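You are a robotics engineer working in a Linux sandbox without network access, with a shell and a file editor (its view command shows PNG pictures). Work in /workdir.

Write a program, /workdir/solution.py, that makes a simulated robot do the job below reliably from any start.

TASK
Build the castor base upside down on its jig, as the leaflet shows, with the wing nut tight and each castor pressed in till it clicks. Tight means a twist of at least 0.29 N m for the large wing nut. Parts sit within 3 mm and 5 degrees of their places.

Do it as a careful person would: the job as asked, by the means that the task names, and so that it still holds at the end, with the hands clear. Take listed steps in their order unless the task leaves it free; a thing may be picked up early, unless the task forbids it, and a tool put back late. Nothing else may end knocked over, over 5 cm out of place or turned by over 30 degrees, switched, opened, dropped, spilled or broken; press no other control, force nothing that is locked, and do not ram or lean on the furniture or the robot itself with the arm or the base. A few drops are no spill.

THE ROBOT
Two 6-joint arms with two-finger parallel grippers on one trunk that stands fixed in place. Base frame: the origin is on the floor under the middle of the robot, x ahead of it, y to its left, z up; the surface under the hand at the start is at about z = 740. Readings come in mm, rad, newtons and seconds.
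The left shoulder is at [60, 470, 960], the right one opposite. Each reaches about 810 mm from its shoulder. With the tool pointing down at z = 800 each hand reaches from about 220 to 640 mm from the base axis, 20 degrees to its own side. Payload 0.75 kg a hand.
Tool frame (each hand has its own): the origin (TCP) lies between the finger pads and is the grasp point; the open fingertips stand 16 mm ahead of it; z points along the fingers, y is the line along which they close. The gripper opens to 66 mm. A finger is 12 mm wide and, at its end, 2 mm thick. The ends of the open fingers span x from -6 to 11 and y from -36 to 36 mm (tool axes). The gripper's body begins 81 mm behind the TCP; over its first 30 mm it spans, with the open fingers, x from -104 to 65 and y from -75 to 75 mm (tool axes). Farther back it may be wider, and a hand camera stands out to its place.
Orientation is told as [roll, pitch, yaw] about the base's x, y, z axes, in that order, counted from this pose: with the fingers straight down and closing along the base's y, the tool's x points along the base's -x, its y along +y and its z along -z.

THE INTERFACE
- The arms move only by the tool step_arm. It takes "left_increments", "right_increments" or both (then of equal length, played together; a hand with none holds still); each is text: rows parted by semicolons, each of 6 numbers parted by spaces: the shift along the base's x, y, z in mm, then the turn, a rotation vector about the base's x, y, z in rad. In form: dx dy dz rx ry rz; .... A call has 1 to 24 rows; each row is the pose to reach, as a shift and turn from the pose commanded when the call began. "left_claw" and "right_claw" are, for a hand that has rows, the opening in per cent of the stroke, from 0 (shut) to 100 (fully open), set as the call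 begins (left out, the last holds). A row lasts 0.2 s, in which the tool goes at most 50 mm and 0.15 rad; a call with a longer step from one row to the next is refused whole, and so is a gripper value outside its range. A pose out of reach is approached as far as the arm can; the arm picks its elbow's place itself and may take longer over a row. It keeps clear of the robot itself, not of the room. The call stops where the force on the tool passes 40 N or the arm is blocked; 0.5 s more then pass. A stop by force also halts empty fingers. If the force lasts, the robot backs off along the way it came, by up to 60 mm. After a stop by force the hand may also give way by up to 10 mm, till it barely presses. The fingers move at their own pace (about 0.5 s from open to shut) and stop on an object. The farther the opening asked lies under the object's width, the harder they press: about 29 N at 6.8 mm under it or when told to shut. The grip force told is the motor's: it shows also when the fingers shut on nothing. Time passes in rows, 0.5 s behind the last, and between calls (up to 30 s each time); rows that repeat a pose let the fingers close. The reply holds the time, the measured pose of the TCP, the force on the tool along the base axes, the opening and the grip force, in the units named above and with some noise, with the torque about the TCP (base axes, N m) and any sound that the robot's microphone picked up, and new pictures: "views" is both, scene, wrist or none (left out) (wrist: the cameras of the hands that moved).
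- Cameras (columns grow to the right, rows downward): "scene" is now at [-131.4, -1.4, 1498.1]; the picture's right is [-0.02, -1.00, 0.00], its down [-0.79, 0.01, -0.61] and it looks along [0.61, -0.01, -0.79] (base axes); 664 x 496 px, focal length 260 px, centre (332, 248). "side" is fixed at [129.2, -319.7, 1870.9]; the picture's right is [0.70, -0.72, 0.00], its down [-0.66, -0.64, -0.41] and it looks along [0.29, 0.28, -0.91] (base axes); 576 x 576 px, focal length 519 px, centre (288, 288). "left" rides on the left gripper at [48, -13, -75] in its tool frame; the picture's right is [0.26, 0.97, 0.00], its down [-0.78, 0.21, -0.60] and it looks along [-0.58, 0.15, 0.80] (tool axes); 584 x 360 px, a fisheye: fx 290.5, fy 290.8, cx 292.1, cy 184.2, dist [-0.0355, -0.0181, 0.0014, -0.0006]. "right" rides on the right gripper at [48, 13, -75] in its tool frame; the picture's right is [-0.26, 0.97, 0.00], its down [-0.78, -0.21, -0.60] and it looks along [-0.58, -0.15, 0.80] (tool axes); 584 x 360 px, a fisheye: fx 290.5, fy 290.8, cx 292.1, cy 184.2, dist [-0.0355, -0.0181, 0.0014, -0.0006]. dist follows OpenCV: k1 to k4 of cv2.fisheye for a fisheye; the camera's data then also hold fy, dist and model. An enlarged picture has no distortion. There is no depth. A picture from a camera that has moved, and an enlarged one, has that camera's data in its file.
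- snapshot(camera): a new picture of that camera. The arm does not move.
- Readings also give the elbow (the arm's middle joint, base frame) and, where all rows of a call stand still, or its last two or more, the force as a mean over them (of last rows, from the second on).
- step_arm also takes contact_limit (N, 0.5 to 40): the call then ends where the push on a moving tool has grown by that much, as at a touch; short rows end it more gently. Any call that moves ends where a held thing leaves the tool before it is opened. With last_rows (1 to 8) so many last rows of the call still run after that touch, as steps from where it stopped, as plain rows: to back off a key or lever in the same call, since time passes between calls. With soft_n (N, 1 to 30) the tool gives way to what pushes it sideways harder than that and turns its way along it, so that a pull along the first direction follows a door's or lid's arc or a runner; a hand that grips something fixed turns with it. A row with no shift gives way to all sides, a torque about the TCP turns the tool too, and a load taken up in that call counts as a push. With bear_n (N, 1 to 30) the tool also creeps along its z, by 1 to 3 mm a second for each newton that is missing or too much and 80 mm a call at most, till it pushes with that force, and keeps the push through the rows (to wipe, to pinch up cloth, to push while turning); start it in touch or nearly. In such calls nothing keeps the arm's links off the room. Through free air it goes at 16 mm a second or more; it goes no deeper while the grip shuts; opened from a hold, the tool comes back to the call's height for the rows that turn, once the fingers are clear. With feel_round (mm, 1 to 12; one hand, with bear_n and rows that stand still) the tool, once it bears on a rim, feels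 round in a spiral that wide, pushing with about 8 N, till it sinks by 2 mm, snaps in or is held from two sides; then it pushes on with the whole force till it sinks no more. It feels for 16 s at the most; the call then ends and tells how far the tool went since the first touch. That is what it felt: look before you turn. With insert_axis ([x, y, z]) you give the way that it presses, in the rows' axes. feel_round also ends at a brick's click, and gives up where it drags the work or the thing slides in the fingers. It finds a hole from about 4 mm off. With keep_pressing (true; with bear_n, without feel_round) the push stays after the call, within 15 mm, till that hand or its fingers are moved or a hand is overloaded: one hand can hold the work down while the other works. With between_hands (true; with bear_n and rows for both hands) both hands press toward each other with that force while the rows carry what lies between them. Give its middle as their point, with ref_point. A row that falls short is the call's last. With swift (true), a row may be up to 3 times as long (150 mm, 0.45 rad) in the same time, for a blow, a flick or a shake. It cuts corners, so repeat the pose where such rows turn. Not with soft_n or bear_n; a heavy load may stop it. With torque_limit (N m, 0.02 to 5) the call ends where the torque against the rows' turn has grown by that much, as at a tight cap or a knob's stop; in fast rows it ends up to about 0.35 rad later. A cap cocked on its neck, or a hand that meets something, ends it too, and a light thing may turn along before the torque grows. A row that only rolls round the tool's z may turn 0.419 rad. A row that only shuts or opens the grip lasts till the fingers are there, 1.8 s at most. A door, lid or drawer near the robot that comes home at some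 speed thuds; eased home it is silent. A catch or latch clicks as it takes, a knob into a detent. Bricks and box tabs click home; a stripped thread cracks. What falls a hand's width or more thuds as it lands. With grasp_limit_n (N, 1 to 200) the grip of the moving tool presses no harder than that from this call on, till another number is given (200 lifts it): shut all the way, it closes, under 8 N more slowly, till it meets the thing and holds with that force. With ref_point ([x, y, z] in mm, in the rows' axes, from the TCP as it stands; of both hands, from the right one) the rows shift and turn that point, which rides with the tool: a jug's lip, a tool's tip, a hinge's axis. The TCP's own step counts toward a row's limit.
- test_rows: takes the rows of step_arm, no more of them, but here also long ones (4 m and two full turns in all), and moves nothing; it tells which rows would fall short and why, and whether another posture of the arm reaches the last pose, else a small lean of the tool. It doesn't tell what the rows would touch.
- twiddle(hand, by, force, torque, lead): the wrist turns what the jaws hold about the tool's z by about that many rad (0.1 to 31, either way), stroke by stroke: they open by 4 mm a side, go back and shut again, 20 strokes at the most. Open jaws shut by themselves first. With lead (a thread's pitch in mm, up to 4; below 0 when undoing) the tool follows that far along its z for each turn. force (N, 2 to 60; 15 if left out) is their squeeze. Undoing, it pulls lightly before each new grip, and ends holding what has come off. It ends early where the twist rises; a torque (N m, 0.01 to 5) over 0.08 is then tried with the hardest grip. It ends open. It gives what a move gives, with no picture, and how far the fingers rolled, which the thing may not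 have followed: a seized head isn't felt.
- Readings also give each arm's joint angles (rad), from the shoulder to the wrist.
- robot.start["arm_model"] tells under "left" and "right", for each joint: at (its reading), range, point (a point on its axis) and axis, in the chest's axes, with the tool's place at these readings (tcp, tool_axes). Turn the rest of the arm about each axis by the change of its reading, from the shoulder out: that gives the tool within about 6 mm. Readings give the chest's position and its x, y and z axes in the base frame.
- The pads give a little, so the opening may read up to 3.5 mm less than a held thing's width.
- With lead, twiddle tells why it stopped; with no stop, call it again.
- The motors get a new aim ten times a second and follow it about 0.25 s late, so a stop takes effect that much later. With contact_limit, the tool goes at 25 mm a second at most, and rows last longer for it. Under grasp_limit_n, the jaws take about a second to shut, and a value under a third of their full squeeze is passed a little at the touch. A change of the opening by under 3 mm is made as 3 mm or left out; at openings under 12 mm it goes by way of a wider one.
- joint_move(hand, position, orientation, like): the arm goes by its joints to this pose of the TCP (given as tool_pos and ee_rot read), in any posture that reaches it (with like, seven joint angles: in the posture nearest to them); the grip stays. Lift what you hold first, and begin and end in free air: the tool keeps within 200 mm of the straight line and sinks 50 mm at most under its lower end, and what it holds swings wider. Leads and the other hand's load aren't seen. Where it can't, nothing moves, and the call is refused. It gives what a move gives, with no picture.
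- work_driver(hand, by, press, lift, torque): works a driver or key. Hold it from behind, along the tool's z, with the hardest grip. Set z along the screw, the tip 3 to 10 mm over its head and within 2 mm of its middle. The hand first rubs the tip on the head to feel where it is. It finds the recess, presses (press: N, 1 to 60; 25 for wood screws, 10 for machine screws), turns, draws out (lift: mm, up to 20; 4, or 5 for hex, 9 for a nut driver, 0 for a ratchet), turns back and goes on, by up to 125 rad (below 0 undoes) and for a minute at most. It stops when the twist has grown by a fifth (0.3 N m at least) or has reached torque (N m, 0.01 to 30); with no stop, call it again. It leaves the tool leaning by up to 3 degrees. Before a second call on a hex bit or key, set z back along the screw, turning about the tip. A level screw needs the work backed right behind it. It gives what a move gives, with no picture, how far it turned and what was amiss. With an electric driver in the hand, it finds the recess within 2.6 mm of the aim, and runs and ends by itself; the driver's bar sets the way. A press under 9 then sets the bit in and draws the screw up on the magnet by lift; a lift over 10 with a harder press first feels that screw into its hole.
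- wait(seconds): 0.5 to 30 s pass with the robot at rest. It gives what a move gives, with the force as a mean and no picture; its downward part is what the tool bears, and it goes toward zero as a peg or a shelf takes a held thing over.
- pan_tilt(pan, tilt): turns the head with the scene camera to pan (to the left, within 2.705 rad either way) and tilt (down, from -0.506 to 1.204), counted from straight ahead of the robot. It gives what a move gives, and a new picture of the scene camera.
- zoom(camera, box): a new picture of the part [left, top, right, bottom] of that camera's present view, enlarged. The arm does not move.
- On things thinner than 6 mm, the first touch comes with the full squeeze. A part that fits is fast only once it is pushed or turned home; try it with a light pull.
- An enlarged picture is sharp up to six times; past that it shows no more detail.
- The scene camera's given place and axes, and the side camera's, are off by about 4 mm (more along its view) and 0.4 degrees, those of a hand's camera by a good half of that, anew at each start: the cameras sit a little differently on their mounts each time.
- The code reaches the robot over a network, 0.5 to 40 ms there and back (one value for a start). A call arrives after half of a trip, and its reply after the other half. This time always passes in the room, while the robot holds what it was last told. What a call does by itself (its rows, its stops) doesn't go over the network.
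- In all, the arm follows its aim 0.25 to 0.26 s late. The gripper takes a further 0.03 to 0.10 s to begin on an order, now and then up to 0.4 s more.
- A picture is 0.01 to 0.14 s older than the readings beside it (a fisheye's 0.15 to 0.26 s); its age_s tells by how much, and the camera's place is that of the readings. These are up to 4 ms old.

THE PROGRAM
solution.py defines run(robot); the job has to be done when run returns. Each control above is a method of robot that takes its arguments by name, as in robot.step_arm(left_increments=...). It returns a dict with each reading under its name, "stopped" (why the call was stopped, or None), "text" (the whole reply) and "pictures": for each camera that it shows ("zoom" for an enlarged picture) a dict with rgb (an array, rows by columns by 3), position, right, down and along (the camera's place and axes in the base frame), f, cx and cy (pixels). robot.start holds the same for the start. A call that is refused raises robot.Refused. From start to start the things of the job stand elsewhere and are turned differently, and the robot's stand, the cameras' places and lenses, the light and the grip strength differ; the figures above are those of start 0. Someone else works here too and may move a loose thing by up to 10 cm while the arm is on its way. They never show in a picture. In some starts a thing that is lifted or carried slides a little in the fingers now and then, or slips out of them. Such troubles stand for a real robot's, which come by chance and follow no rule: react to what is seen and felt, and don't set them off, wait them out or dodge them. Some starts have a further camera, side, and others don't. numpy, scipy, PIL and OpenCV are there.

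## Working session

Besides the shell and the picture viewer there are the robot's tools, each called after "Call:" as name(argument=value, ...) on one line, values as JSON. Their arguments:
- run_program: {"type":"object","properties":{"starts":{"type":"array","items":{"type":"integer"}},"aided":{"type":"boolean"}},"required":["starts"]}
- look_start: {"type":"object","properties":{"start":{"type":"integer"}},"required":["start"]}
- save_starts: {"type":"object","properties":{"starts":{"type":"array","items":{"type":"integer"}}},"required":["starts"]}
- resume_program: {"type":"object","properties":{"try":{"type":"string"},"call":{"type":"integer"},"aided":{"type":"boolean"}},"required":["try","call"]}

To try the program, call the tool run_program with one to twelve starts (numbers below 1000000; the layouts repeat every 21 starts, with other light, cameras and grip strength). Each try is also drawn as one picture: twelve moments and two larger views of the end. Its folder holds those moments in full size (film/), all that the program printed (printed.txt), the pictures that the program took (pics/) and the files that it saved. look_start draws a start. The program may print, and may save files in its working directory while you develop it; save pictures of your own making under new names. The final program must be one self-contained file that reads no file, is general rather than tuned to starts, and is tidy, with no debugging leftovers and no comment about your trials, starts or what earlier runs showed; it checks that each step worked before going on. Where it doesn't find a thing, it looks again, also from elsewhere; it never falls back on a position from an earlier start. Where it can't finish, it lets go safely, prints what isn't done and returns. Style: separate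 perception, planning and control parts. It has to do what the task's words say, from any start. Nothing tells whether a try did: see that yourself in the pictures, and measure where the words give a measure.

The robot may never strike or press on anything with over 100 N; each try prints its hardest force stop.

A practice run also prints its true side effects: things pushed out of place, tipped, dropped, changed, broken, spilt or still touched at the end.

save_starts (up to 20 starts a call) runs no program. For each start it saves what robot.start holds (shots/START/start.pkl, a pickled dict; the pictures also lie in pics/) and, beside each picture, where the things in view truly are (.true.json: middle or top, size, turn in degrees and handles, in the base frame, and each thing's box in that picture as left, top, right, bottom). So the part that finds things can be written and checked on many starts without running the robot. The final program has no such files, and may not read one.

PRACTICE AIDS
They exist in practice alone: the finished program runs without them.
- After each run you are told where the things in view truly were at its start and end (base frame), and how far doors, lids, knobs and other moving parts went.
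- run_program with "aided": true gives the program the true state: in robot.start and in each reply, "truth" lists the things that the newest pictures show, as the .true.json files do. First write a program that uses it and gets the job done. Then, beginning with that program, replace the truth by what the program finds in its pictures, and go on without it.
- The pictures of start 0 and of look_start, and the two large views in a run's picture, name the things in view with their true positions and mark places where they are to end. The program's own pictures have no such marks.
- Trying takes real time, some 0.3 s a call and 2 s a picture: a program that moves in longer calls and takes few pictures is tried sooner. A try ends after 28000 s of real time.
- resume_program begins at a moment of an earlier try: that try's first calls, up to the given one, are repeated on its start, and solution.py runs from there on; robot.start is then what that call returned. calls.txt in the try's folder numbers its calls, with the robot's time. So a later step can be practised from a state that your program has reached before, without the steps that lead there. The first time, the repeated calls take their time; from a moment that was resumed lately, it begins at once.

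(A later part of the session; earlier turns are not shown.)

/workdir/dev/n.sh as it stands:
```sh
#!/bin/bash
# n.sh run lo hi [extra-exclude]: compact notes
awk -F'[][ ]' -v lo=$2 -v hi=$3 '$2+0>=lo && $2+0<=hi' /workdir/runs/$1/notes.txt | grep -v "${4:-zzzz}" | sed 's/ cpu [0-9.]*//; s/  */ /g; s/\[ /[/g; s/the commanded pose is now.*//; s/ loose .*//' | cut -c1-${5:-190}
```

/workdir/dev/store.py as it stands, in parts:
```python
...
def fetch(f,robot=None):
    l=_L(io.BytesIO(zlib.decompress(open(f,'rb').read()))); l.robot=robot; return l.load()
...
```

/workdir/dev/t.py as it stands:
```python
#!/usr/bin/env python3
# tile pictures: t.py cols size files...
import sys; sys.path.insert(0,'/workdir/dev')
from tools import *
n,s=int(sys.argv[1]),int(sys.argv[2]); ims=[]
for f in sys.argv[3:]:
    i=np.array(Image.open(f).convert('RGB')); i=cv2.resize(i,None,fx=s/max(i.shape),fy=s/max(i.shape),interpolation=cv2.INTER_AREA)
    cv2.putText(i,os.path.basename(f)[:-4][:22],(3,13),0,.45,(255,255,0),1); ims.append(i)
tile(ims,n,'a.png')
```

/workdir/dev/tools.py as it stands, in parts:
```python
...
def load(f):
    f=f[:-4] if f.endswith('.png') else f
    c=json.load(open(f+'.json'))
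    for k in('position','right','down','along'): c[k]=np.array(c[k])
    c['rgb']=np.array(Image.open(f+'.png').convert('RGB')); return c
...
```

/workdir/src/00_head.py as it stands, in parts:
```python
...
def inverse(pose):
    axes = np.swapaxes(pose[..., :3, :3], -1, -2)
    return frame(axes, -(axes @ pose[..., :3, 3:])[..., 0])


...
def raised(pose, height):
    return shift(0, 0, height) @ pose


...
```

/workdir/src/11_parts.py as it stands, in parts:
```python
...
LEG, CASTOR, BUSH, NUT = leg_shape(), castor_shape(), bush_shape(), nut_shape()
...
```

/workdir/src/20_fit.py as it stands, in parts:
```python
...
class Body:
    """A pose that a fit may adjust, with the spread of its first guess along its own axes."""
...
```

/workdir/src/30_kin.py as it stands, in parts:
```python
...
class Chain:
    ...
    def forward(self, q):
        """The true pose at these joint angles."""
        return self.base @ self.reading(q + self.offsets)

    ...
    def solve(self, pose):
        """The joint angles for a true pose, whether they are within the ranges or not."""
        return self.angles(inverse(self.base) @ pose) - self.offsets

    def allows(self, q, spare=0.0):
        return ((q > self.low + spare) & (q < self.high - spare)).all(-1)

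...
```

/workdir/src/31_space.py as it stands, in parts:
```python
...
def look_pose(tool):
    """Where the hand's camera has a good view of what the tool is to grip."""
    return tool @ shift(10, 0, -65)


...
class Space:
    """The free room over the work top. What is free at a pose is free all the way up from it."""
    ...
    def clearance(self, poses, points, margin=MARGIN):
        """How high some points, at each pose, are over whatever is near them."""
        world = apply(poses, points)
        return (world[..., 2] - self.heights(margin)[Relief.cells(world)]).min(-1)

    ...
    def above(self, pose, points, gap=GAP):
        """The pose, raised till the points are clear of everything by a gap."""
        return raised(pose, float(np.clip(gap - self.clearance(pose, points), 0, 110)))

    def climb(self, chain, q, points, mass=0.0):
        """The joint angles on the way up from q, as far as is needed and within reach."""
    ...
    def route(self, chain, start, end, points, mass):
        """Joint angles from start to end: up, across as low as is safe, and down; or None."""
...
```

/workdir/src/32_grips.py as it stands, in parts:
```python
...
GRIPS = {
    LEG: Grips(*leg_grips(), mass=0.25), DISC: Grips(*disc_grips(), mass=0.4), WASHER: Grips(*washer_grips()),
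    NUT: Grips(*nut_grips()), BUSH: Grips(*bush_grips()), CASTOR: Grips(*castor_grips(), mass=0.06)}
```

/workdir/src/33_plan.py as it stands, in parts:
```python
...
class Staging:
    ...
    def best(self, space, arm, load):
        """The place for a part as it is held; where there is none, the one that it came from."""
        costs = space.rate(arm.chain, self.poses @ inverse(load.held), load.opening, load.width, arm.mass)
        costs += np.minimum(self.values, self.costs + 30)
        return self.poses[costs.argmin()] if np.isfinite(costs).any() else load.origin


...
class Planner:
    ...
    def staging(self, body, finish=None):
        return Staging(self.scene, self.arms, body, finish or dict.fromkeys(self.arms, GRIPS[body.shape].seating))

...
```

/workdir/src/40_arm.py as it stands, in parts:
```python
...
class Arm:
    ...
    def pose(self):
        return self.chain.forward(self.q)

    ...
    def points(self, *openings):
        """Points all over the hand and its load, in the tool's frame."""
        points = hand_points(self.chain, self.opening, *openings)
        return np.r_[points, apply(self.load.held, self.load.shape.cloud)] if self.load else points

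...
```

```bash
cd /workdir; dev/n.sh 039_start74 455 483 "close_view" 220; echo; dev/n.sh 039_start85 940 1075 "close_view\|sync\|find_load" 170
```

```text
[455 560s] refine castor s0.68 n359 d[-3.7 2. 3.3 -0.3 -0. -0.6] 
[460 565s] grasp 393 tilt 31 q [0.11 1.02 0.96 0.05 0.6 -0.07] miss [-0. -0.5 0.1 0.2 0.5 -0. ] width 38.6 of 40.0 F [-3.8 -0.1 0.2]
[461 566s] lift [1.9 0.4 37. -0. -0.9 0. ] res 2.31
[463 571s] sync right moved [2.6 -0.7 -1.3 0.3 0. -0.5] bias was [0.1 -0. 0.3 0.1 -0.4 -0.2] miss [-1.8 0.1 -4.5 -0.3 0.4 0. ] strength 14.0 res 2.4 True
[465 572s] find_load castor s0.66 n318 d[-5.1 2.4 -14.8 9.9 27.4 -1.1] 
[467 578s] sync right moved [0.5 1.1 -0.7 0.1 -0.2 0.2] bias was [-0.1 0.2 0. -0. 0.1 -0.2] miss [-0.4 -2.8 -4.7 -0.3 0.4 0.1] strength 14.0 res 2.2 True
[469 579s] find_load castor s0.68 n319 d[-0.1 4. -12.4 23.1 2.1 -0.1] 
[471 582s] find_load castor s0.67 n312 d[-0.6 5.7 -15.3 29.1 2.6 -0.1] 
[471 582s] TROUBLE Trouble a move of the right arm is out of reach ['fit_one', 'carry_out', '_', 'carry_out', 'put_down', 'line', 'trace']
[472 584s] TROUBLE Trouble the right arm has no free way to where it is needed ['recover', 'put_down', 'travel']
[472 584s] TROUBLE Trouble the right arm has no free way to where it is needed ['recover', 'put_down', 'travel']
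[472 584s] TROUBLE Trouble the right arm has no free way to where it is needed ['recover', 'put_down', 'travel']
[472 584s] TROUBLE Trouble the right arm has no free way to where it is needed ['recover', 'put_down', 'travel']
[472 584s] TROUBLE Trouble the right arm has no free way to where it is needed ['recover', 'put_down', 'travel']
[472 584s] TROUBLE Trouble the right arm has no free way to where it is needed ['recover', 'put_down', 'travel']
[472 584s] TROUBLE Trouble the right arm has no free way to where it is needed ['recover', 'put_down', 'travel']
[472 584s] TROUBLE Trouble the right arm has no free way to where it is needed ['recover', 'put_down', 'travel']
[472 584s] TROUBLE Trouble the right arm has no free way to where it is needed ['recover', 'put_down', 'travel']
[483 618s] sync right moved [-1.9 -0.3 -0.3 0.2 0.3 -0.1] bias was [0.2 0. 0.1 -0.2 0. -0.1] miss [0.3 0.4 0.1 0. -0.1 0.1] strength 14.0 res 9.8 True
[483 618s] END

[942 1089s] grasp 234 tilt 35 q [0.72 0.72 1.65 -0.1 1.35 -0.11] miss [0.2 0.4 0.4 -0.1 0. -0. ] width 44.5 of 45.4 F [-0.2 -0.4 0.5]
[943 1090s] lift [-0.4 -0.8 29. -0.3 0.3 0. ] res 5.50
[947 1097s] find_support leg s0.77 n382 d[6.5 -1.2 -0.8 -0. 0.4 3.4] 
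[947 1097s] look miss [16.7 -19.5 35.9] rot [-0.1 -0.7 -3.2] F [3.7 0.6 -1.2] w 44.5 m 33
[954 1102s] find_support leg s0.79 n469 d[0.2 -0.2 -0.1 -0. 0.1 0.1] 
[954 1102s] look miss [-0.7 0.2 25.6] rot [0.2 0.4 0.2] F [-3. -1.2 -0.9] w 44.5 m 21
[958 1104s] find_support leg s0.78 n472 d[-0.6 0.1 0.2 0. 0.1 0. ] 
[958 1104s] look miss [0.4 -0.5 24.6] rot [-0.1 0.1 0.2] F [-2.8 -1.1 -1.6] w 44.5 m 24
[960 1106s] find_support leg s0.68 n475 d[0.1 -0.1 0. -0.1 -0.1 -0.3] 
[960 1106s] look miss [-1.2 -0.6 10.2] rot [-0.1 0.3 0.2] F [-0.7 0.1 1.2] w 44.5 m 54
[962 1108s] HEARD snap
[962 1108s] press 10 tip [-1.5 -0.9 -0.9] rot [-1.1 -0.7 1.8] F [0.8 5.4 18.6]
[962 1108s] release [455.4 -278.6 802.6] off [-1.8 -0.4 -0.4 -1.1 -0.7 1.8] tilt 55 q [0.2 0.96 1.05 0.54 1.89 -2.5 ] F [0.8 5.4 18.6]
[964 1111s] TROUBLE Trouble the right arm has no free way to where it is needed ['fit_one', 'carry_out', '_', 'carry_out', 'seat', 'finish', '_', 'release', 'look_from', 
[980 1119s] overview turned -102.3 fitted 16 missing {}
[980 1119s] MOVE right castor [448.9 -291.2 817.1] cost 1.2 
[985 1130s] refine castor s0.74 n308 d[-0.6 0.1 0.6 -0.2 -0.2 0.6] 
[985 1130s] seated_slot leg s0.73 n351 d[0.3 -0.1 -0.7 -0.3 0. 0.3] 0
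[991 1136s] grasp 236 tilt 50 q [0.21 0.9 1.12 0.51 1.81 -2.51] miss [0. 0.3 0.7 0. 0.1 0.2] width 44.8 of 45.4 F [1.5 -0.4 2.3]
[992 1136s] find_support leg s0.72 n409 d[-0.3 0.1 -0.6 -0.2 0.2 0.1] 
[992 1136s] look miss [-0.3 0.2 0.5] rot [0. -0.1 0.2] F [1.5 -0.4 2.3] w 44.8 m 78
[994 1138s] press 10 tip [1.5 -1.4 -0.9] rot [-1.4 -0.9 1.2] F [0.6 5.2 17.7]
[995 1140s] press 16 tip [1.4 -3. -2. ] rot [-3. -1.6 2. ] F [6. 9.3 26.2]
[996 1141s] press 21 tip [1.2 -4.7 -3.2] rot [-4.7 -2.2 3. ] F [5.7 11.3 31.8]
[997 1142s] press 25 tip [1. -6.2 -5.4] rot [-5.8 -2.9 4.2] F [6.3 13.3 32. ]
[998 1144s] STOP stopped in row 4 (right hand): the force on the tool passed its limit at 43 N (the readings are from after the stop); 
[998 1144s] press 29 tip [0.3 -6. -5.9] rot [-6.7 -3.3 5.2] F [0.4 0. 0.2]
[998 1144s] TROUBLE Stopped the right arm stopped: stopped in row 4 (right hand): the force on the tool passed its limit at 43 N (the readings are from after the stop); 
[1001 1149s] STOP stopped in row 7 (right hand): the force on the tool passed its limit at 40 N (the readings are from after the stop); 
[1001 1149s] TROUBLE Stopped the right arm stopped: stopped in row 7 (right hand): the force on the tool passed its limit at 40 N (the readings are from after the stop); 
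[1004 1154s] STOP stopped in row 7 (right hand): the force on the tool passed its limit at 40 N (the readings are from after the stop); 
[1004 1154s] TROUBLE Stopped the right arm stopped: stopped in row 7 (right hand): the force on the tool passed its limit at 40 N (the readings are from after the stop); 
[1021 1162s] overview turned -104.3 fitted 16 missing {}
[1021 1162s] MOVE right castor [439.6 -291.2 816.2] cost 1.4 
[1025 1170s] refine castor s0.71 n312 d[0.4 1.7 1.1 2.6 0.6 -2.1] 
[1025 1170s] seated_slot leg s0.74 n250 d[-1.8 0.6 0.7 0.2 -0.1 -0.5] 0
[1031 1177s] grasp 5 tilt 48 q [0.82 0.4 2.09 -1.24 0.83 2.32] miss [-0.4 -0.4 0.1 -0.2 -0.1 -0.2] width 44.5 of 45.4 F [0.6 1.2 0. ]
[1032 1177s] find_support leg s0.73 n201 d[0.6 -0.2 0.3 0.2 -0.2 0.4] 
[1032 1177s] look miss [0.3 0.7 0.1] rot [2. 0.7 -0. ] F [0.6 1.2 0. ] w 44.5 m 58
[1034 1179s] press 10 tip [-1.2 0.9 -1. ] rot [1.2 0.1 -1.3] F [4.4 0. 16.5]
[1035 1180s] press 16 tip [-3.7 1.6 -1.5] rot [1.3 1.1 -1.7] F [8.7 2.1 23.8]
[1036 1182s] press 21 tip [-5.5 2.5 -1.8] rot [1.7 1.5 -2. ] F [10.8 2.9 30.5]
[1037 1183s] press 25 tip [-8.1 3.7 -2.4] rot [2.3 2.4 -2.7] F [12.1 3.9 31.2]
[1038 1184s] press 29 tip [-10.1 5.4 -5. ] rot [3.5 2.8 -3.6] F [16.6 5.5 33.5]
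[1039 1186s] STOP stopped in row 4 (right hand): the force on the tool passed its limit at 43 N (the readings are from after the stop); 
[1039 1186s] press 32 tip [-10.9 6. -5. ] rot [3.7 3. -4.1] F [0.1 0.8 -0.1]
[1039 1186s] TROUBLE Stopped the right arm stopped: stopped in row 4 (right hand): the force on the tool passed its limit at 43 N (the readings are from after the stop); 
[1040 1187s] HEARD pop
[1050 1202s] release [703.3 -443.6 761.2] off [1.2 0.8 2.2 -0.3 -0.2 0.2] tilt 48 q [0.29 0.96 1.25 -1.16 0.65 -1.39] F [-5.9 -2. 5. ]
[1054 1205s] find_released castor s0.69 n356 d[2.1 1.7 2.2 -0.1 0.1 0.5] 
[1069 1212s] overview turned -107.6 fitted 16 missing {}
[1069 1212s] MOVE right castor [699.9 -422.3 763.4] cost 0.8 
[1074 1223s] refine castor s0.67 n342 d[0.1 -0.3 -0.6 0.1 -0.4 -0.2] 
[1074 1223s] seated_slot None
```

```bash
cd /workdir; cat src/24_scene.py; cat dev/store.py; cat src/21_relief.py
```

```text
@dataclasses.dataclass
class Load:
    """A part in a hand, and the grip that it was taken with."""

    shape: Shape
    origin: np.ndarray          # the pose that it was taken from
    held: np.ndarray            # its pose in the tool's frame
    width: float
    opening: float
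    presses: bool


class Scene:
    """What is known about the work top: the hub, the parts that are fitted or loose, and the rest."""

    SWEEP = 213.0               # how far from the hub the fitted legs reach

    def __init__(self, hub):
        self.hub = hub
        self.fitted = {}        # by (shape, slot): the part's pose in the hub's frame
        self.tight = False
        self.loose, self.fixtures = [], []
        self.phantoms = []      # the finds that have come to nothing
        self.top = None         # the corners of the work top, as far as it was seen
        self.home = self.tall = self.ground = None
        self.start()

    def start(self):
        """Takes the hub's pose as the one that it stands at by itself."""
        self.home = heading(self.hub.pose[:, 0])
        self.tall = Relief([self.jig]).height
        self.tall[Relief.grid()[..., 0] < 205] = TABLE + 100        # the robot's own stand
        self.ground = self.tall.copy()                              # with things of unknown kind

    @property
    def centre(self):
        return self.hub.pose[:3, 3]

    @property
    def jig(self):
        return Body(shift(self.centre), shape=JIG)

    @property
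    def turned(self):
        """How far the hub is turned from the way that it stood at first."""
        return wrap(heading(self.hub.pose[:, 0]) - self.home)

    def turn_hub(self, angle):
        self.hub.pose = self.hub.pose @ turn(EZ, angle)

    def turn_toward(self, leg, slot):
        """The turn of the hub that would bring a slot's socket to that of a leg's pose."""
        return wrap(heading(apply(leg, EX * SOCKET) - self.centre) - heading(self.hub.pose[:, 0]) - slot * 72 * DEG)

    def assembly(self, without=()):
        return [self.hub] + [Body(self.hub.pose @ pose, shape=key[0])
                             for key, pose in self.fitted.items() if key not in without]

    def empty(self, shape):
        """The slots that still lack a kind of part."""
        return [slot for slot in range(FITTINGS[shape].count) if (shape, slot) not in self.fitted]

    def slot_near(self, body):
        """The empty slot that a loose part seems to sit in, or None."""
        tip = FITTINGS[body.shape].tip
        misses = {slot: apply(body.pose, tip) - apply(self.hub.pose @ seat_pose(body.shape, slot), tip)
                  for slot in self.empty(body.shape)}
        return next((slot for slot, miss in misses.items() if norm(miss[:2]) < 20 and abs(miss[2]) < 9), None)

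    def riders(self):
        """The loose parts that seem to sit in a seat."""
        return [body for body in self.loose if self.slot_near(body) is not None]

    def seat_like(self, body, slot):
        """A slot's seat, turned about its z as a part is."""
        seat = self.hub.pose @ seat_pose(body.shape, slot)
        return seat @ turn(EZ, heading((inverse(seat) @ body.pose)[:, 0]) * (FITTINGS[body.shape].spins > 1))

    def adopt(self, body, slot):
        """Counts a loose part as fitted."""
        self.loose.remove(body)
        self.fitted[body.shape, slot] = inverse(self.hub.pose) @ self.seat_like(body, slot)

    def forget(self, body):
        """Stops believing in a loose part."""
        self.loose.remove(body)
        if body.found_from is not None:
            self.phantoms.append(body)

    def next_shape(self):
        """The first kind of part in the leaflet's order that is not all in yet, or None."""
        return next((shape for shape in FITTINGS if self.empty(shape)), None)

    def missing(self):
        """How many parts of each kind are neither fitted nor known to lie somewhere."""
        return {shape: len(self.empty(shape)) - sum(body.shape is shape for body in self.loose)
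                for shape in USUAL_RESTS}

    def in_the_way(self):
        """The loose parts that a fitted leg may run into."""
        clouds = [apply(body.pose, body.shape.cloud) - self.centre for body in self.loose]
        return [body for body, cloud in zip(self.loose, clouds)
                if ((np.hypot(*cloud.T[:2]) < self.SWEEP) & (cloud[:, 2] > SLOT_FLOOR - 3)).any()]

    def lying_on(self, body):
        """The loose parts that lie on or over another."""
        top, found = Relief([body]).widened(-2), []
        for other in self.loose:
            cloud = apply(other.pose, other.shape.cloud)
            under = top[Relief.cells(cloud)]
            if other is not body and ((under > TABLE + 1) & (cloud[:, 2] > under + 1)).sum() > 2:
                if other.centre[2] > body.centre[2]:
                    found.append(other)
        return found
import pickle,time,zlib,traceback,io,os
np.set_printoptions(precision=1,suppress=True,linewidth=200)
SHAPES=dict({s.name:s for s in(HUB,LEG,DISC,WASHER,NUT,BUSH,CASTOR,RACK,PEG_BOARD,STAND,LEAFLET)},jig=JIG,fork=CASTOR_FORK,bushed=BUSHED_LEG,f1=FINGERS[1],f2=FINGERS[-1])
SHAPE_IDS={id(s):k for k,s in SHAPES.items()}
U=np.array([1,1,1,57.3,57.3,57.3])
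def _vget(v):
    d=dict(v.__dict__,tensors={})
    if '_png' not in v.__dict__: v._png=cv2.imencode('.png',np.ascontiguousarray(v.rgb),[cv2.IMWRITE_PNG_COMPRESSION,1])[1]
    d['_png']=v._png; d.pop('rgb'); return d
def _vset(v,d): v.__dict__.update(d); v.rgb=cv2.imdecode(d['_png'],1)
View.__getstate__=_vget; View.__setstate__=_vset
class _P(pickle.Pickler):
    def persistent_id(s,o):
        if isinstance(o,Shape): return ('shape',SHAPE_IDS[id(o)])
        if isinstance(o,type) and globals().get(o.__name__) is o and o.__module__==View.__module__: return ('class',o.__name__)
        if type(o).__name__ in('Proxy','Fake'): return ('robot','')
class _L(pickle.Unpickler):
    def persistent_load(s,p): return SHAPES[p[1]] if p[0]=='shape' else globals()[p[1]] if p[0]=='class' else s.robot
def store(o,f):
    b=io.BytesIO(); _P(b,4).dump(o); open(f,'wb').write(zlib.compress(b.getvalue(),1))
def fetch(f,robot=None):
    l=_L(io.BytesIO(zlib.decompress(open(f,'rb').read()))); l.robot=robot; return l.load()
def overlay(view,bodies,covers=()):
    im=view.rgb.copy()
    for b in bodies:
        pl,tg,_=visible_edges(view,b,[*bodies,*covers])
        if not len(pl): continue
        px,n,_=edge_pixels(view,b,pl,tg); o,t=match_edges(view,px,n,1.)
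        for p,tt in zip(px,t): cv2.circle(im,(int(round(p[0])),int(round(p[1]))),1,(0,255,0) if tt>.4 else (255,0,0),-1)
    return im


class Relief:
    """The heights of what stands on the work top, on a grid."""

    CELL, CORNER, SIZE = 2.0, np.array([60.0, -900.0]), (480, 900)

    def __init__(self, bodies=(), ground=None):
        self.height = np.full(self.SIZE, TABLE, np.float32) if ground is None else ground.copy()
        for body in bodies:
            for solid in body.shape.solids:
                self.add(solid, body.pose)

    @classmethod
    def cells(cls, points):
        """The rows and columns under some points."""
        cells = np.clip((points[..., :2] - cls.CORNER) / cls.CELL + 0.5, 0, np.array(cls.SIZE) - 1)
        return cells[..., 0].astype(int), cells[..., 1].astype(int)

    @classmethod
    def grid(cls):
        """The middle of each cell, on the work top."""
        places = np.moveaxis(np.indices(cls.SIZE), 0, -1) * cls.CELL + cls.CORNER
        return np.dstack([places, np.full(cls.SIZE, TABLE)])

    @classmethod
    def within(cls, corners, margin):
        """The cells that lie inside a convex outline by at least a margin, which may be negative."""
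        mask = cv2.fillConvexPoly(np.zeros(cls.SIZE, np.uint8), np.array(cls.cells(corners), np.int32).T[:, ::-1], 1)
        inside, outside = (cv2.distanceTransform(part, cv2.DIST_L2, 5) for part in (mask, 1 - mask))
        return (inside - outside) * cls.CELL > margin

    def add(self, solid, pose):
        rows, columns = self.cells(apply(pose, solid.points))
        box = np.s_[rows.min():rows.max() + 1, columns.min():columns.max() + 1]
        places = np.moveaxis(np.mgrid[box], 0, -1) * self.CELL + self.CORNER
        normals = solid.planes[:, :3] @ pose[:3, :3].T
        room = normals @ pose[:3, 3] - solid.planes[:, 3] - places @ normals[:, :2].T
        upward = normals[:, 2] >= 0
        top = (room[..., upward] / np.maximum(normals[upward, 2], 1e-6)).min(-1)
        bottom = (room[..., ~upward] / np.minimum(normals[~upward, 2], -1e-6)).max(-1)
        np.maximum(self.height[box], np.where(top >= bottom, top, 0), out=self.height[box])

    def widened(self, margin):
        """The heights with everything wider by a margin, or narrower by a negative one."""
        size = 2 * round(abs(margin) / self.CELL) + 1
        offsets = np.indices((size, size)) - size // 2
        disk = (np.hypot(*offsets) <= size // 2 + 0.3).astype(np.uint8)
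        return (cv2.dilate if margin > 0 else cv2.erode)(self.height, disk)
```

```bash
cd /workdir; dev/n.sh 039_start74 448 456 "close_view" 220; tail -12 runs/039_start74/calls.txt | cut -c1-200; python3 dev/t.py 4 480 runs/039_start74/s/0455.jpg runs/039_start74/s/0465.jpg runs/039_start74/s/0469.jpg runs/039_start74/s/0471.jpg
```

```text
[449 547s] find_released leg s0.81 n370 d[1. -0. 0.1 0.1 -0. -0.1] 
[449 547s] seated_slot hub s0.71 n529 d[-0.6 -0.5 0.2 -0.1 0.1 -1. ] 3
[449 547s] FITTED leg 3
[449 547s] MOVE right castor [741.8 -407.9 752.2] cost 13.0 staging
[451 555s] sync left moved [-1. 0.3 -0.9 -0.1 0.3 0.4] bias was [0.1 -0. -0.1 0.1 0.1 -0.1] miss [-2.2 -1.2 -0.2 0.2 -0. 0.1] strength 14.0 res 9.9 True
[453 559s] sync right moved [1.2 -0.4 0.9 -0.1 -0.3 -0. ] bias was [0.1 -0. 0.3 0.1 0. -0.1] miss [-1.5 2.1 -1.6 0.1 0.2 0.2] strength 14.0 res 3.5 True
[455 560s] refine castor s0.68 n359 d[-3.7 2. 3.3 -0.3 -0. -0.6] 
472 583.5 s step_arm
473 605.7 s step_arm
474 606.6 s step_arm
475 607.6 s step_arm
476 608.5 s step_arm
477 609.5 s step_arm
478 610.4 s step_arm
479 611.3 s step_arm
480 612.2 s step_arm
481 613.2 s step_arm
482 616.9 s step_arm
483 617.7 s joint_move
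```

View /workdir/viz/a.png

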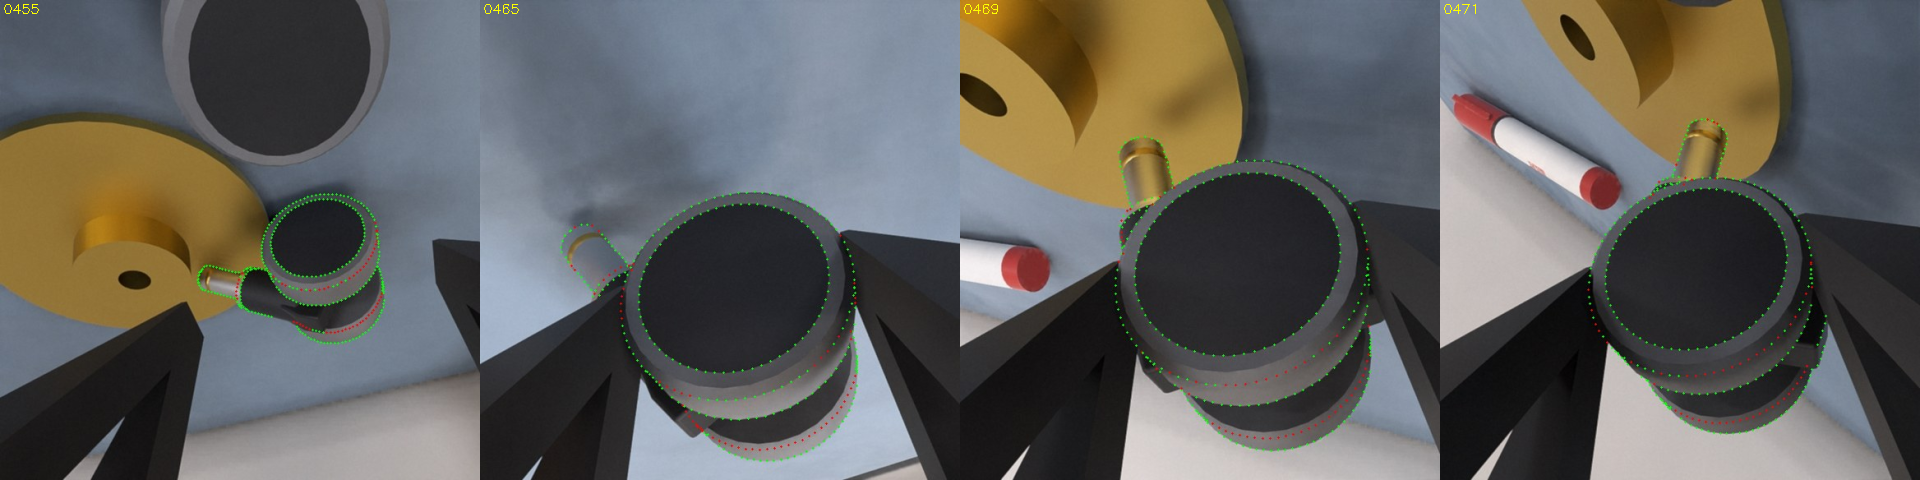

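```bash
cd /workdir/dev; ls ../runs/039_start74/st | tail -4; ls ../runs/039_start20/st | sed -n '/09[0-9][0-9]/p;/10[0-9][0-9]/p' | tr '\n' ' '; cat > d1.py <<'EOF'
from lib import *
np.set_printoptions(precision=2,suppress=True)
def why(sc,arm,pose):
    ch=arm.chain; q=ch.solve(pose); sp=Space(sc); pts=arm.points()
    print('q',arm.q,'goal',q,'allowed',ch.allows(q,-0.03),'low',ch.low,'high',ch.high)
    up,down=sp.climb(ch,arm.q,pts,arm.mass),sp.climb(ch,q,pts)
    print('up',len(up),up[-1],'down',len(down),down[-1])
    for m in (12,4,0): print(m,sp.clearance(ch.forward(np.array([up[-1],down[-1]])),pts,m))
    print('route',sp.route(ch,arm.q,q,pts,arm.mass) is not None)
j=fetch('../runs/039_start74/st/0472.pkl'); arm=j.rig.arms[1]; load=arm.load
st=j.planner.staging(Body(arm.pose@load.held,shape=load.shape))
place=st.best(Space(j.scene),arm,load); print('origin?',place is load.origin)
why(j.scene,arm,raised(place,25)@inverse(load.held))
for f in ('039_start20/st/1001','039_start85/st/0964'):
    j=fetch(f'../runs/{f}.pkl'); arm=j.rig.arms[1]
    lp=look_pose(arm.pose); pose=Space(j.scene).above(lp,arm.points(),6); print(f,'raised by',pose[2,3]-lp[2,3],arm.pose[:3,3],arm.opening)
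    why(j.scene,arm,pose)
EOF
OMP_NUM_THREADS=1 python3 d1.py
```

```text
0425.pkl
0449.pkl
0471.pkl
0472.pkl
0909.pkl 0941.pkl 0952.pkl 0975.pkl 1001.pkl 1004.pkl 1019.pkl 1036.pkl 1037.pkl 1040.pkl 1055.pkl 1074.pkl 1087.pkl origin? True
q [ 0.36  1.13  0.77 -1.07  1.06  0.4 ] goal [ 0.43  1.61  0.19 -1.45  1.32  0.22] allowed False low [-2.99 -1.76  0.3  -2.99  0.17 -2.99] high [2.99 1.22 3.05 2.99 2.14 2.99]
up 1 [ 0.36  1.13  0.77 -1.07  1.06  0.4 ] down 5 [ 0.43  1.25  0.61 -1.47  1.31  0.29]
12 [20.58 20.  ]
4 [30.86 55.45]
0 [30.86 55.45]
route True
039_start20/st/1001 raised by 0.0 [ 434.41 -285.66  837.99] 64.4
q [ 0.22  0.93  1.11  0.56  1.94 -2.55] goal [ 0.17  1.14  0.59  0.61  2.24 -2.43] allowed False low [-2.99 -1.76  0.3  -2.99  0.17 -2.99] high [2.99 1.22 3.05 2.99 2.14 2.99]
up 3 [ 0.22  0.87  1.11  0.58  2.   -2.52] down 1 [ 0.17  1.14  0.59  0.61  2.24 -2.43]
12 [20.   88.81]
4 [54.9  88.81]
0 [64.97 88.81]
route False
039_start85/st/0964 raised by 0.0 [ 453.77 -293.89  839.08] 64.6
q [ 0.21  0.96  1.05  0.54  1.89 -2.5 ] goal [ 0.15  1.19  0.49  0.6   2.21 -2.35] allowed False low [-2.99 -1.76  0.3  -2.99  0.17 -2.99] high [2.99 1.22 3.05 2.99 2.14 2.99]
up 3 [ 0.21  0.9   1.05  0.55  1.95 -2.47] down 1 [ 0.15  1.19  0.49  0.6   2.21 -2.35]
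12 [20.   89.53]
4 [55.82 89.53]
0 [65.91 89.53]
route True
```

```bash
cd /workdir; for f in runs/0[123]*/notes.txt; do grep -A1 "HEARD snap" $f | grep -o "press [0-9]* .*" ; done | sed 's/  */ /g; s/\[ /[/g' | awk '{c[$2]++; z=$NF; gsub(/\]/,"",z); if(z=="") {z=$(NF-1)}; s[$2]=s[$2]" "z} END{for(k in c) print k,c[k],substr(s[k],1,400)}'; echo; grep -h "HEARD" runs/0[23]*/notes.txt | cut -d' ' -f3- | sort | uniq -c; echo; for f in runs/0[23]*/notes.txt; do awk '/MOVE/{c=($5=="castor"); st=($NF=="staging")} /grasp/&&c{print $4, st?"S":"F"}' $f; done | sort -n | uniq -c | awk '{printf "%s%s:%s ",$2,$3,$1}'; cd dev; python3 -c "
from lib import *
g=GRIPS[CASTOR]; i=np.flatnonzero(np.diff(g.widths))+1; print(i,len(g.widths),g.widths[np.r_[0,i]])"
```

```text
10 50  20.1 22.8 18. 20.7 16.2 21.9 20.5 21.6 16.5 18.6 19.7 15.3 18.6 18.5 20.7 16. 18.3 18.1 15.8 16.8 17.4 19.2 19.6 17.9 17.5 22.6 22.6 18.4 17. 17.6 17.6 20.1 17.8 20.5 20.3 19.8 18.8 20.8 18.9 17.3 19. 18.1 18.1 19.2 20.5 14.8 16.5 18.3 19.6 18.6
16 26  22.1 24.4 29.4 22.5 29.7 21.1 21.6 28.4 21.9 25.5 20.1 22.1 27.4 18.4 22.8 27.9 24. 28.7 17.9 19.6 26.6 22.8 24.9 23. 26.2 23.5

      2 HEARD pop
     76 HEARD snap
      1 HEARD thud, thud, thud

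1F:1 3F:5 5F:2 38S:1 83S:1 95S:1 174S:1 189S:1 232F:7 234F:55 236F:12 238F:1 258S:1 259S:1 275S:1 288S:1 292S:1 294S:1 309S:1 311S:1 322S:1 324S:2 326S:1 332S:1 344S:1 345S:1 347S:1 360S:1 361S:1 366S:1 367S:1 379S:1 381S:1 382S:3 385S:2 393S:2 398S:1 399S:5 400S:1 402S:1 407S:2 410S:1 412S:1 414S:3 415S:1 417S:1 420S:1 437S:1 450S:1 [ 16 232 248 464] 512 [45.4 40.  45.4 40.  42.4]
```

```bash
cd /workdir; dev/n.sh 039_start73 436 520 "close_view\|sync\|overview" 170; echo; dev/n.sh 039_start73 945 975 "close_view\|sync" 170; echo;  dev/n.sh 039_start85 95 130 "close_view\|sync" 170; dev/n.sh 039_start20 55 80 "close_view\|sync\|overview" 170
```

```text
[437 493s] find_load clamp disc s0.65 n291 d[-0. -0. 0. -0.1 0.1 -0. ] 
[437 493s] find_support hub s0.74 n93 d[0.2 -0.3 -0.1 -0. 0. 0. ] 
[437 493s] look miss [0.1 0.1 29.8] rot [-0.3 0.3 0.2] F [2.3 1.9 -3.5] w 38.6 m 112
[439 495s] find_load clamp disc s0.66 n291 d[-0. 0. 0. 0.1 -0. 0. ] 
[439 495s] find_support hub s0.70 n103 d[-0.2 0.1 0.2 0.1 0. 0. ] 
[439 495s] look miss [-0.2 -0.6 17.2] rot [-0. 0.1 0.1] F [0.6 -0.2 -0.5] w 38.6 m 139
[440 496s] release [507.7 -82.3 802.1] off [0.5 0. 0.5 0.1 -0.2 0. ] tilt 24 q [0.69 0.73 1.32 0.09 0.72 -0.27] F [-2. -2.7 3.2]
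[444 500s] find_released clamp disc s0.74 n319 d[0.5 0.1 -0.1 0.3 -0.3 -0. ] 
[444 500s] seated_slot hub s0.74 n329 d[0.3 -0.4 -0.4 -0. 0.2 0. ] 0
[444 500s] FITTED clamp disc 0
[444 500s] MOVE right washer [338.3 -348.9 762.9] cost 2.6 
[448 506s] refine washer s0.77 n104 d[1.2 0.9 0.7 0.1 0.6 0. ] 
[448 506s] seated_slot None
[453 511s] grasp 284 tilt 16 q [0.29 0.38 2.12 0.23 0.91 -2.67] miss [-1.1 0.3 -2.9 -0.1 0.3 0.2] width 8.8 of 30.0 F [1.2 0.1 0. ]
[453 511s] TROUBLE Trouble the fingers did not close on the washer as planned ['fit_one', 'carry_out', '_', 'carry_out', '_', 'grasp']
[471 520s] MOVE right washer [339.5 -348. 763.6] cost 2.9 
[475 528s] refine washer s0.84 n85 d[-1.2 -0.3 0.7 -0.4 0. 0. ] 
[475 528s] seated_slot None
[482 538s] grasp 360 tilt 17 q [0.37 0.44 2.04 0.08 1. 0.14] miss [0.3 -4.6 -1.5 -0.2 -0.3 -0.5] width 17.0 of 30.0 F [-4.6 1.5 2.1]
[482 538s] TROUBLE Trouble the fingers did not close on the washer as planned ['fit_one', 'carry_out', '_', 'carry_out', '_', 'grasp']
[499 544s] MOVE right washer [338.3 -348.2 764.3] cost 2.6 
[503 554s] refine washer s0.79 n104 d[0.9 -0.9 -0.7 0.3 -0.3 -0. ] 
[503 554s] seated_slot None
[510 560s] grasp 130 tilt 16 q [0.23 0.33 2.27 0.47 0.68 -2.17] miss [-0.8 -0.6 -0.2 0. 0.1 -0.1] width 28.8 of 30.0 F [2.6 -0.5 -0.2]
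[511 562s] lift [1.4 -0.2 32.7 0.4 -0.3 0.3] res 8.33
[515 566s] find_load washer s0.77 n111 d[0.4 0.3 0.6 -1. -1. 0. ] 
[515 566s] find_support hub s0.67 n141 d[0.1 -0.4 0.2 0. 0.2 0. ] 
[515 566s] look miss [-0.6 0.8 27.5] rot [-0.5 -0.6 0.1] F [-1. -0.9 -0.3] w 28.8 m 117
[519 569s] find_load washer s0.78 n111 d[0. -0. -0. -0.5 -0.6 0. ] 
[519 569s] find_support hub s0.66 n165 d[0.2 -0.1 -0. -0.1 -0. 0. ] 
[519 569s] look miss [-0.5 -0.1 13.8] rot [-0.2 -0.1 -0.1] F [0.5 1.1 0.7] w 28.8 m 141

[948 1038s] find_released castor s0.71 n315 d[-0.9 -1.5 0.3 -0.1 0.2 -1.1] 
[948 1038s] seated_slot leg s0.77 n494 d[-1.9 -0.9 -0.4 0.2 -0.2 0.1] 2
[948 1038s] FITTED castor 2
[948 1038s] TURN -96
[959 1054s] find_leg leg LOST s0.00 n0 d[0. 0. 0. 0. 0. 0.] 
[959 1054s] TROUBLE Trouble a fitted leg is not where it should be ['fit_one', 'turn_hub', '_', 'turn_hub', 'look_at_leg']
[975 1061s] overview turned -105.8 fitted 16 missing {}
[975 1061s] MOVE right castor [595.1 -471.4 761.5] cost 5.3 staging

[95 114s] release [466. -352. 739.7] off [-0.9 -0.3 1.1 -0.1 0.1 -0. ] tilt 5 q [0.3 0.61 1.69 -0.01 0.91 0.12] F [-3.8 -1.6 11.7]
[99 118s] find_released bush s0.80 n138 d[-0.6 -0.4 1.8 -0.2 -0.7 -0. ] 
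[99 118s] MOVE left leg [535.2 256.1 761.7] cost 0.7 
[105 128s] refine leg s0.77 n374 d[0.4 0.7 -1.6 -0.4 0.7 -0.6] 
[105 128s] seated_slot None
[110 133s] grasp 19 tilt 27 q [0.31 0.8 1.37 0.64 0.9 -1.59] miss [-0.3 -0.5 0.2 -0.3 -0.5 -0.1] width 33.9 of 34.6 F [-3.3 1.7 0.8]
[111 134s] lift [2. -2.6 35.7 -1.1 -0.7 0.3] res 2.88
[112 136s] STOP stopped in row 4 (left hand): the held thing left the tool; 
[112 136s] TROUBLE Stopped the left arm stopped: stopped in row 4 (left hand): the held thing left the tool; 
[129 143s] overview turned 0.0 fitted 0 missing {}
[129 143s] MOVE left leg [517.3 220.5 762.6] cost 0.7 
[55 52s] MOVE left bush [423.4 3. 763.6] cost 4.1 staging
[59 71s] refine bush s0.69 n170 d[-0.8 0.7 1.6 0.1 -0.9 -0. ] 
[63 76s] grasp 259 tilt 16 q [0.91 0.86 1.17 0.01 0.88 -0.05] miss [-0.1 0.4 0.5 0.2 0.2 -0.1] width 0.0 of 25.0 F [0. 0.9 1.2]
[63 76s] TROUBLE Trouble the fingers did not close on the bush as planned ['fit_one', 'clear', 'carry_out', '_', 'carry_out', '_', 'grasp']
[78 82s] MOVE right bush [400.9 -60. 763.9] cost 4.0 staging
```

```bash
cd /workdir; python3 dev/t.py 4 480 runs/039_start73/s/0448.jpg runs/039_start73/s/0475.jpg runs/039_start73/s/0503.jpg runs/039_start73/s/0959.jpg; sed -n 140,230p src/11_parts.py; grep -h -A6 "MOVE right washer" runs/03[5-9]*/notes.txt | grep grasp | sed 's/  */ /g' | cut -c1-170
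```

```text
    wing = [(9.6, 2.8), (19.2, 6.2), (24.8, 16), (24, 24.7), (16.4, 24.85), (8, 12.6)]
    for side in (1, -1):
        nut.solids.append(Solid([(x * side, y, z) for x, z in wing for y in (2.33, -2.33)]))
        for ((x0, z0), (x1, z1)), y in itertools.product(zip(wing, wing[1:]), (2.33, -2.33)):
            nut.line((x0 * side, y, z0), (x1 * side, y, z1), ((z1 - z0) * side, 0, x0 - x1), (0, y, 0))
    return nut


WASHER_TOP, WASHER_REST = 2.5, 22.3                 # its thickness, and its height on its stand


def washer_shape():
    washer = Shape(1.5, "washer")
    washer.ring(15, WASHER_TOP)
    washer.ring(15, 0, -1)
    washer.ring(5.3, WASHER_TOP, outward=-1)
    for k in range(6):
        washer.block((5.3, 14), (-5.3, 5.3), (0, WASHER_TOP), turn(EZ, k * math.pi / 3))
    return washer


def stand_shape():
    """The washer's stand."""
    stand = Shape(2.0, "stand")
    stand.board(21.85, 21.85, 0, 11.75)
    stand.wall(11.5, 11.75, WASHER_REST)
    stand.drum(11.5, 11.75, WASHER_REST)
    stand.ring(4.6, 30.3)
    stand.drum(4.6, WASHER_REST, 30.3, sides=10)
    return stand


def peg_board_shape():
    board = Shape(4.0, "peg board")
    board.board(135.4, 21.85, 0, 11.7)
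    for k in range(-2, 3):
        board.ring(4.6, 21.4, base=shift(55.2 * k, 0, 0))
        board.drum(4.6, 11.7, 21.4, shift(55.2 * k, 0, 0), sides=8)
    return board


def rack_shape():
    rack = Shape(4.0, "rack")
    rack.board(165.6, 28, 0, 11.5)
    rack.board(150.8, 16, 11.5, 35)
    for k in range(-2, 3):
        rack.ring(5.6, 35, outward=-1, base=shift(66.3 * k, 0, 0))
    return rack


def jig_shape():
    """The jig's floor and rim as an obstacle; its edges are part of the hub's shape."""
    jig = Shape()
    jig.drum(215.6, 0, JIG_FLOOR, sides=40)
    for k in range(24):
        jig.block((172.4, 213.7), (-26, 26), (0, 21.7), turn(EZ, k * 15 * DEG))
    return jig


def leaflet_shape():
    """The leaflet, which leans back on its prop. Origin: the middle of its foot; x: away from the reader."""
    leaflet = Shape(6.0, "leaflet")
    corners, normal = np.array([(0, 211, 0), (147, 211, 259), (147, -211, 259), (0, -211, 0)]), (-259, 0, 147)
    for a, b in zip(corners, np.roll(corners, -1, 0)):
        leaflet.line(a, b, normal, normal)
    leaflet.solids.append(Solid([*corners, (195, 211, 0), (195, -211, 0)]))
    return leaflet


DISC_TOP = 16.0


def disc_shape():
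    """The clamp disc. Origin: the middle of its flat side; z: toward the boss."""
    disc = Shape(2.5, "clamp disc")
    disc.ring(52, 3.8)
    disc.ring(52, 0, -1)
    disc.drum(52, 0, 3.8, sides=32)
    disc.step = 1.5
    disc.ring(20, DISC_TOP)
    disc.ring(20, 3.8, -1)
    disc.wall(20, 3.8, DISC_TOP)
    disc.drum(20, 3.8, DISC_TOP, sides=24)
    disc.ring(5.4, DISC_TOP, outward=-1)
    return disc


LEG, CASTOR, BUSH, NUT = leg_shape(), castor_shape(), bush_shape(), nut_shape()
CASTOR_FORK = castor_shape(wheel_edges=False)
BUSHED_LEG = leg_shape().join(BUSH, np.array([SOCKET, 0, SOCKET_TOP + FLANGE - BUSH_TOP]))
WASHER, STAND, DISC = washer_shape(), stand_shape(), disc_shape()
[408 451s] grasp 260 tilt 24 q [ 0.3 0.55 1.84 0.38 1.05 -2.52] miss [-3.3 1.9 -2.1 -0.1 0.3 1. ] width 8.8 of 30.0 F [-1.2 -1.2 0.5]
[408 451s] TROUBLE Trouble the fingers did not close on the washer as planned ['fit_one', 'carry_out', '_', 'carry_out', '_', 'grasp']
[437 475s] grasp 263 tilt 25 q [0.34 0.61 1.75 0.28 1.15 0.46] miss [ 0.5 0. -0.3 0.3 -0.7 -0.2] width 27.7 of 30.0 F [-1.7 -1. -0.3]
[464 502s] grasp 246 tilt 25 q [ 0.61 0.6 1.81 0.36 0.33 -0.57] miss [-0.7 -0.4 -0. -0.3 0.5 0.4] width 27.9 of 30.0 F [-0.6 -0.3 -0.5]
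[406 456s] grasp 236 tilt 32 q [ 0.39 0.64 1.73 0.45 1.14 -2.47] miss [-2.4 1.1 -2.5 -0.2 -0.3 0.1] width 8.8 of 30.0 F [-3.3 -3.4 5.1]
[406 456s] TROUBLE Trouble the fingers did not close on the washer as planned ['fit_one', 'carry_out', '_', 'carry_out', '_', 'grasp']
[434 480s] grasp 410 tilt 33 q [0.53 0.82 1.4 0.12 1.46 0.26] miss [-1.6 0.6 0.7 -0.1 0.2 -0.1] width 27.9 of 30.0 F [-1.3 -0.7 0.5]
[358 430s] grasp 262 tilt 24 q [ 0.34 0.57 1.82 0.31 1.08 -2.6 ] miss [ 0.5 -0.2 -0.1 -0.2 -0.1 -0.1] width 27.7 of 30.0 F [-2.9 -0.1 0.1]
[381 412s] grasp 146 tilt 24 q [ 0.43 0.44 2.12 0.68 0.74 -2.15] miss [ 0.3 -0.2 0. 0. 0.3 -0.1] width 29.0 of 30.0 F [-2.2 -0.3 4.7]
[446 518s] grasp 83 tilt 9 q [ 0.49 0.34 2.24 -0.14 0.67 2.69] miss [0.6 1.1 1.2 0.2 0. 0.3] width 28.8 of 30.0 F [ 1.5 -0.2 5.2]
[408 461s] grasp 421 tilt 32 q [ 0.81 0.66 1.69 -0.41 1.19 2.61] miss [-0.2 0.4 0.7 0.1 0.1 -0.1] width 27.9 of 30.0 F [-0.5 -0.2 5.8]
[554 613s] grasp 220 tilt 8 q [ 0.67 0.98 0.7 0.14 1.4 -0.01] miss [-1.5 1.7 -1.5 0.4 0. 0.2] width 0.0 of 30.0 F [-2.7 -2.1 -0.3]
[554 613s] TROUBLE Trouble the fingers did not close on the washer as planned ['fit_one', '_', 'carry_out', '_', 'grasp']
[472 536s] grasp 148 tilt 17 q [ 0.23 0.35 2.24 0.43 0.73 -2.27] miss [-0.5 -0.5 -0.2 -0.1 -0.3 0.5] width 28.8 of 30.0 F [1.2 0.4 0.2]
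[618 724s] grasp 65 tilt 9 q [ 0.31 0.31 2.29 -0.11 0.67 2.69] miss [ 0. 0.2 0.4 0.1 -0. 0.1] width 28.3 of 30.0 F [0.1 0.4 0.2]
[623 662s] grasp 204 tilt 9 q [ 0.37 0.33 2.24 0.15 0.67 -2.64] miss [ 0.8 -0.5 0.6 -0.2 -0.2 -0.1] width 28.0 of 30.0 F [ 0.5 -1.1 5.7]
[531 596s] grasp 148 tilt 16 q [ 0.24 0.32 2.31 0.46 0.62 -2.12] miss [-0.1 0.6 0. 0.1 -0. 0. ] width 28.1 of 30.0 F [ 2. 0.9 -0.5]
[475 550s] grasp 46 tilt 5 q [0.38 0.34 2.22 0.06 0.69 0.03] miss [-1. -0.3 0.1 -0.4 0.7 0.3] width 28.6 of 30.0 F [1.3 1.1 0.5]
[453 511s] grasp 284 tilt 16 q [ 0.29 0.38 2.12 0.23 0.91 -2.67] miss [-1.1 0.3 -2.9 -0.1 0.3 0.2] width 8.8 of 30.0 F [1.2 0.1 0. ]
[453 511s] TROUBLE Trouble the fingers did not close on the washer as planned ['fit_one', 'carry_out', '_', 'carry_out', '_', 'grasp']
[482 538s] grasp 360 tilt 17 q [0.37 0.44 2.04 0.08 1. 0.14] miss [ 0.3 -4.6 -1.5 -0.2 -0.3 -0.5] width 17.0 of 30.0 F [-4.6 1.5 2.1]
[482 538s] TROUBLE Trouble the fingers did not close on the washer as planned ['fit_one', 'carry_out', '_', 'carry_out', '_', 'grasp']
[510 560s] grasp 130 tilt 16 q [ 0.23 0.33 2.27 0.47 0.68 -2.17] miss [-0.8 -0.6 -0.2 0. 0.1 -0.1] width 28.8 of 30.0 F [ 2.6 -0.5 -0.2]
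[452 520s] grasp 11 tilt 9 q [ 0.38 0.34 2.24 0.1 0.68 -2.75] miss [ 0.2 0.6 0.5 0.1 0.2 -0.1] width 28.8 of 30.0 F [ 3.2 1. -0.4]
```

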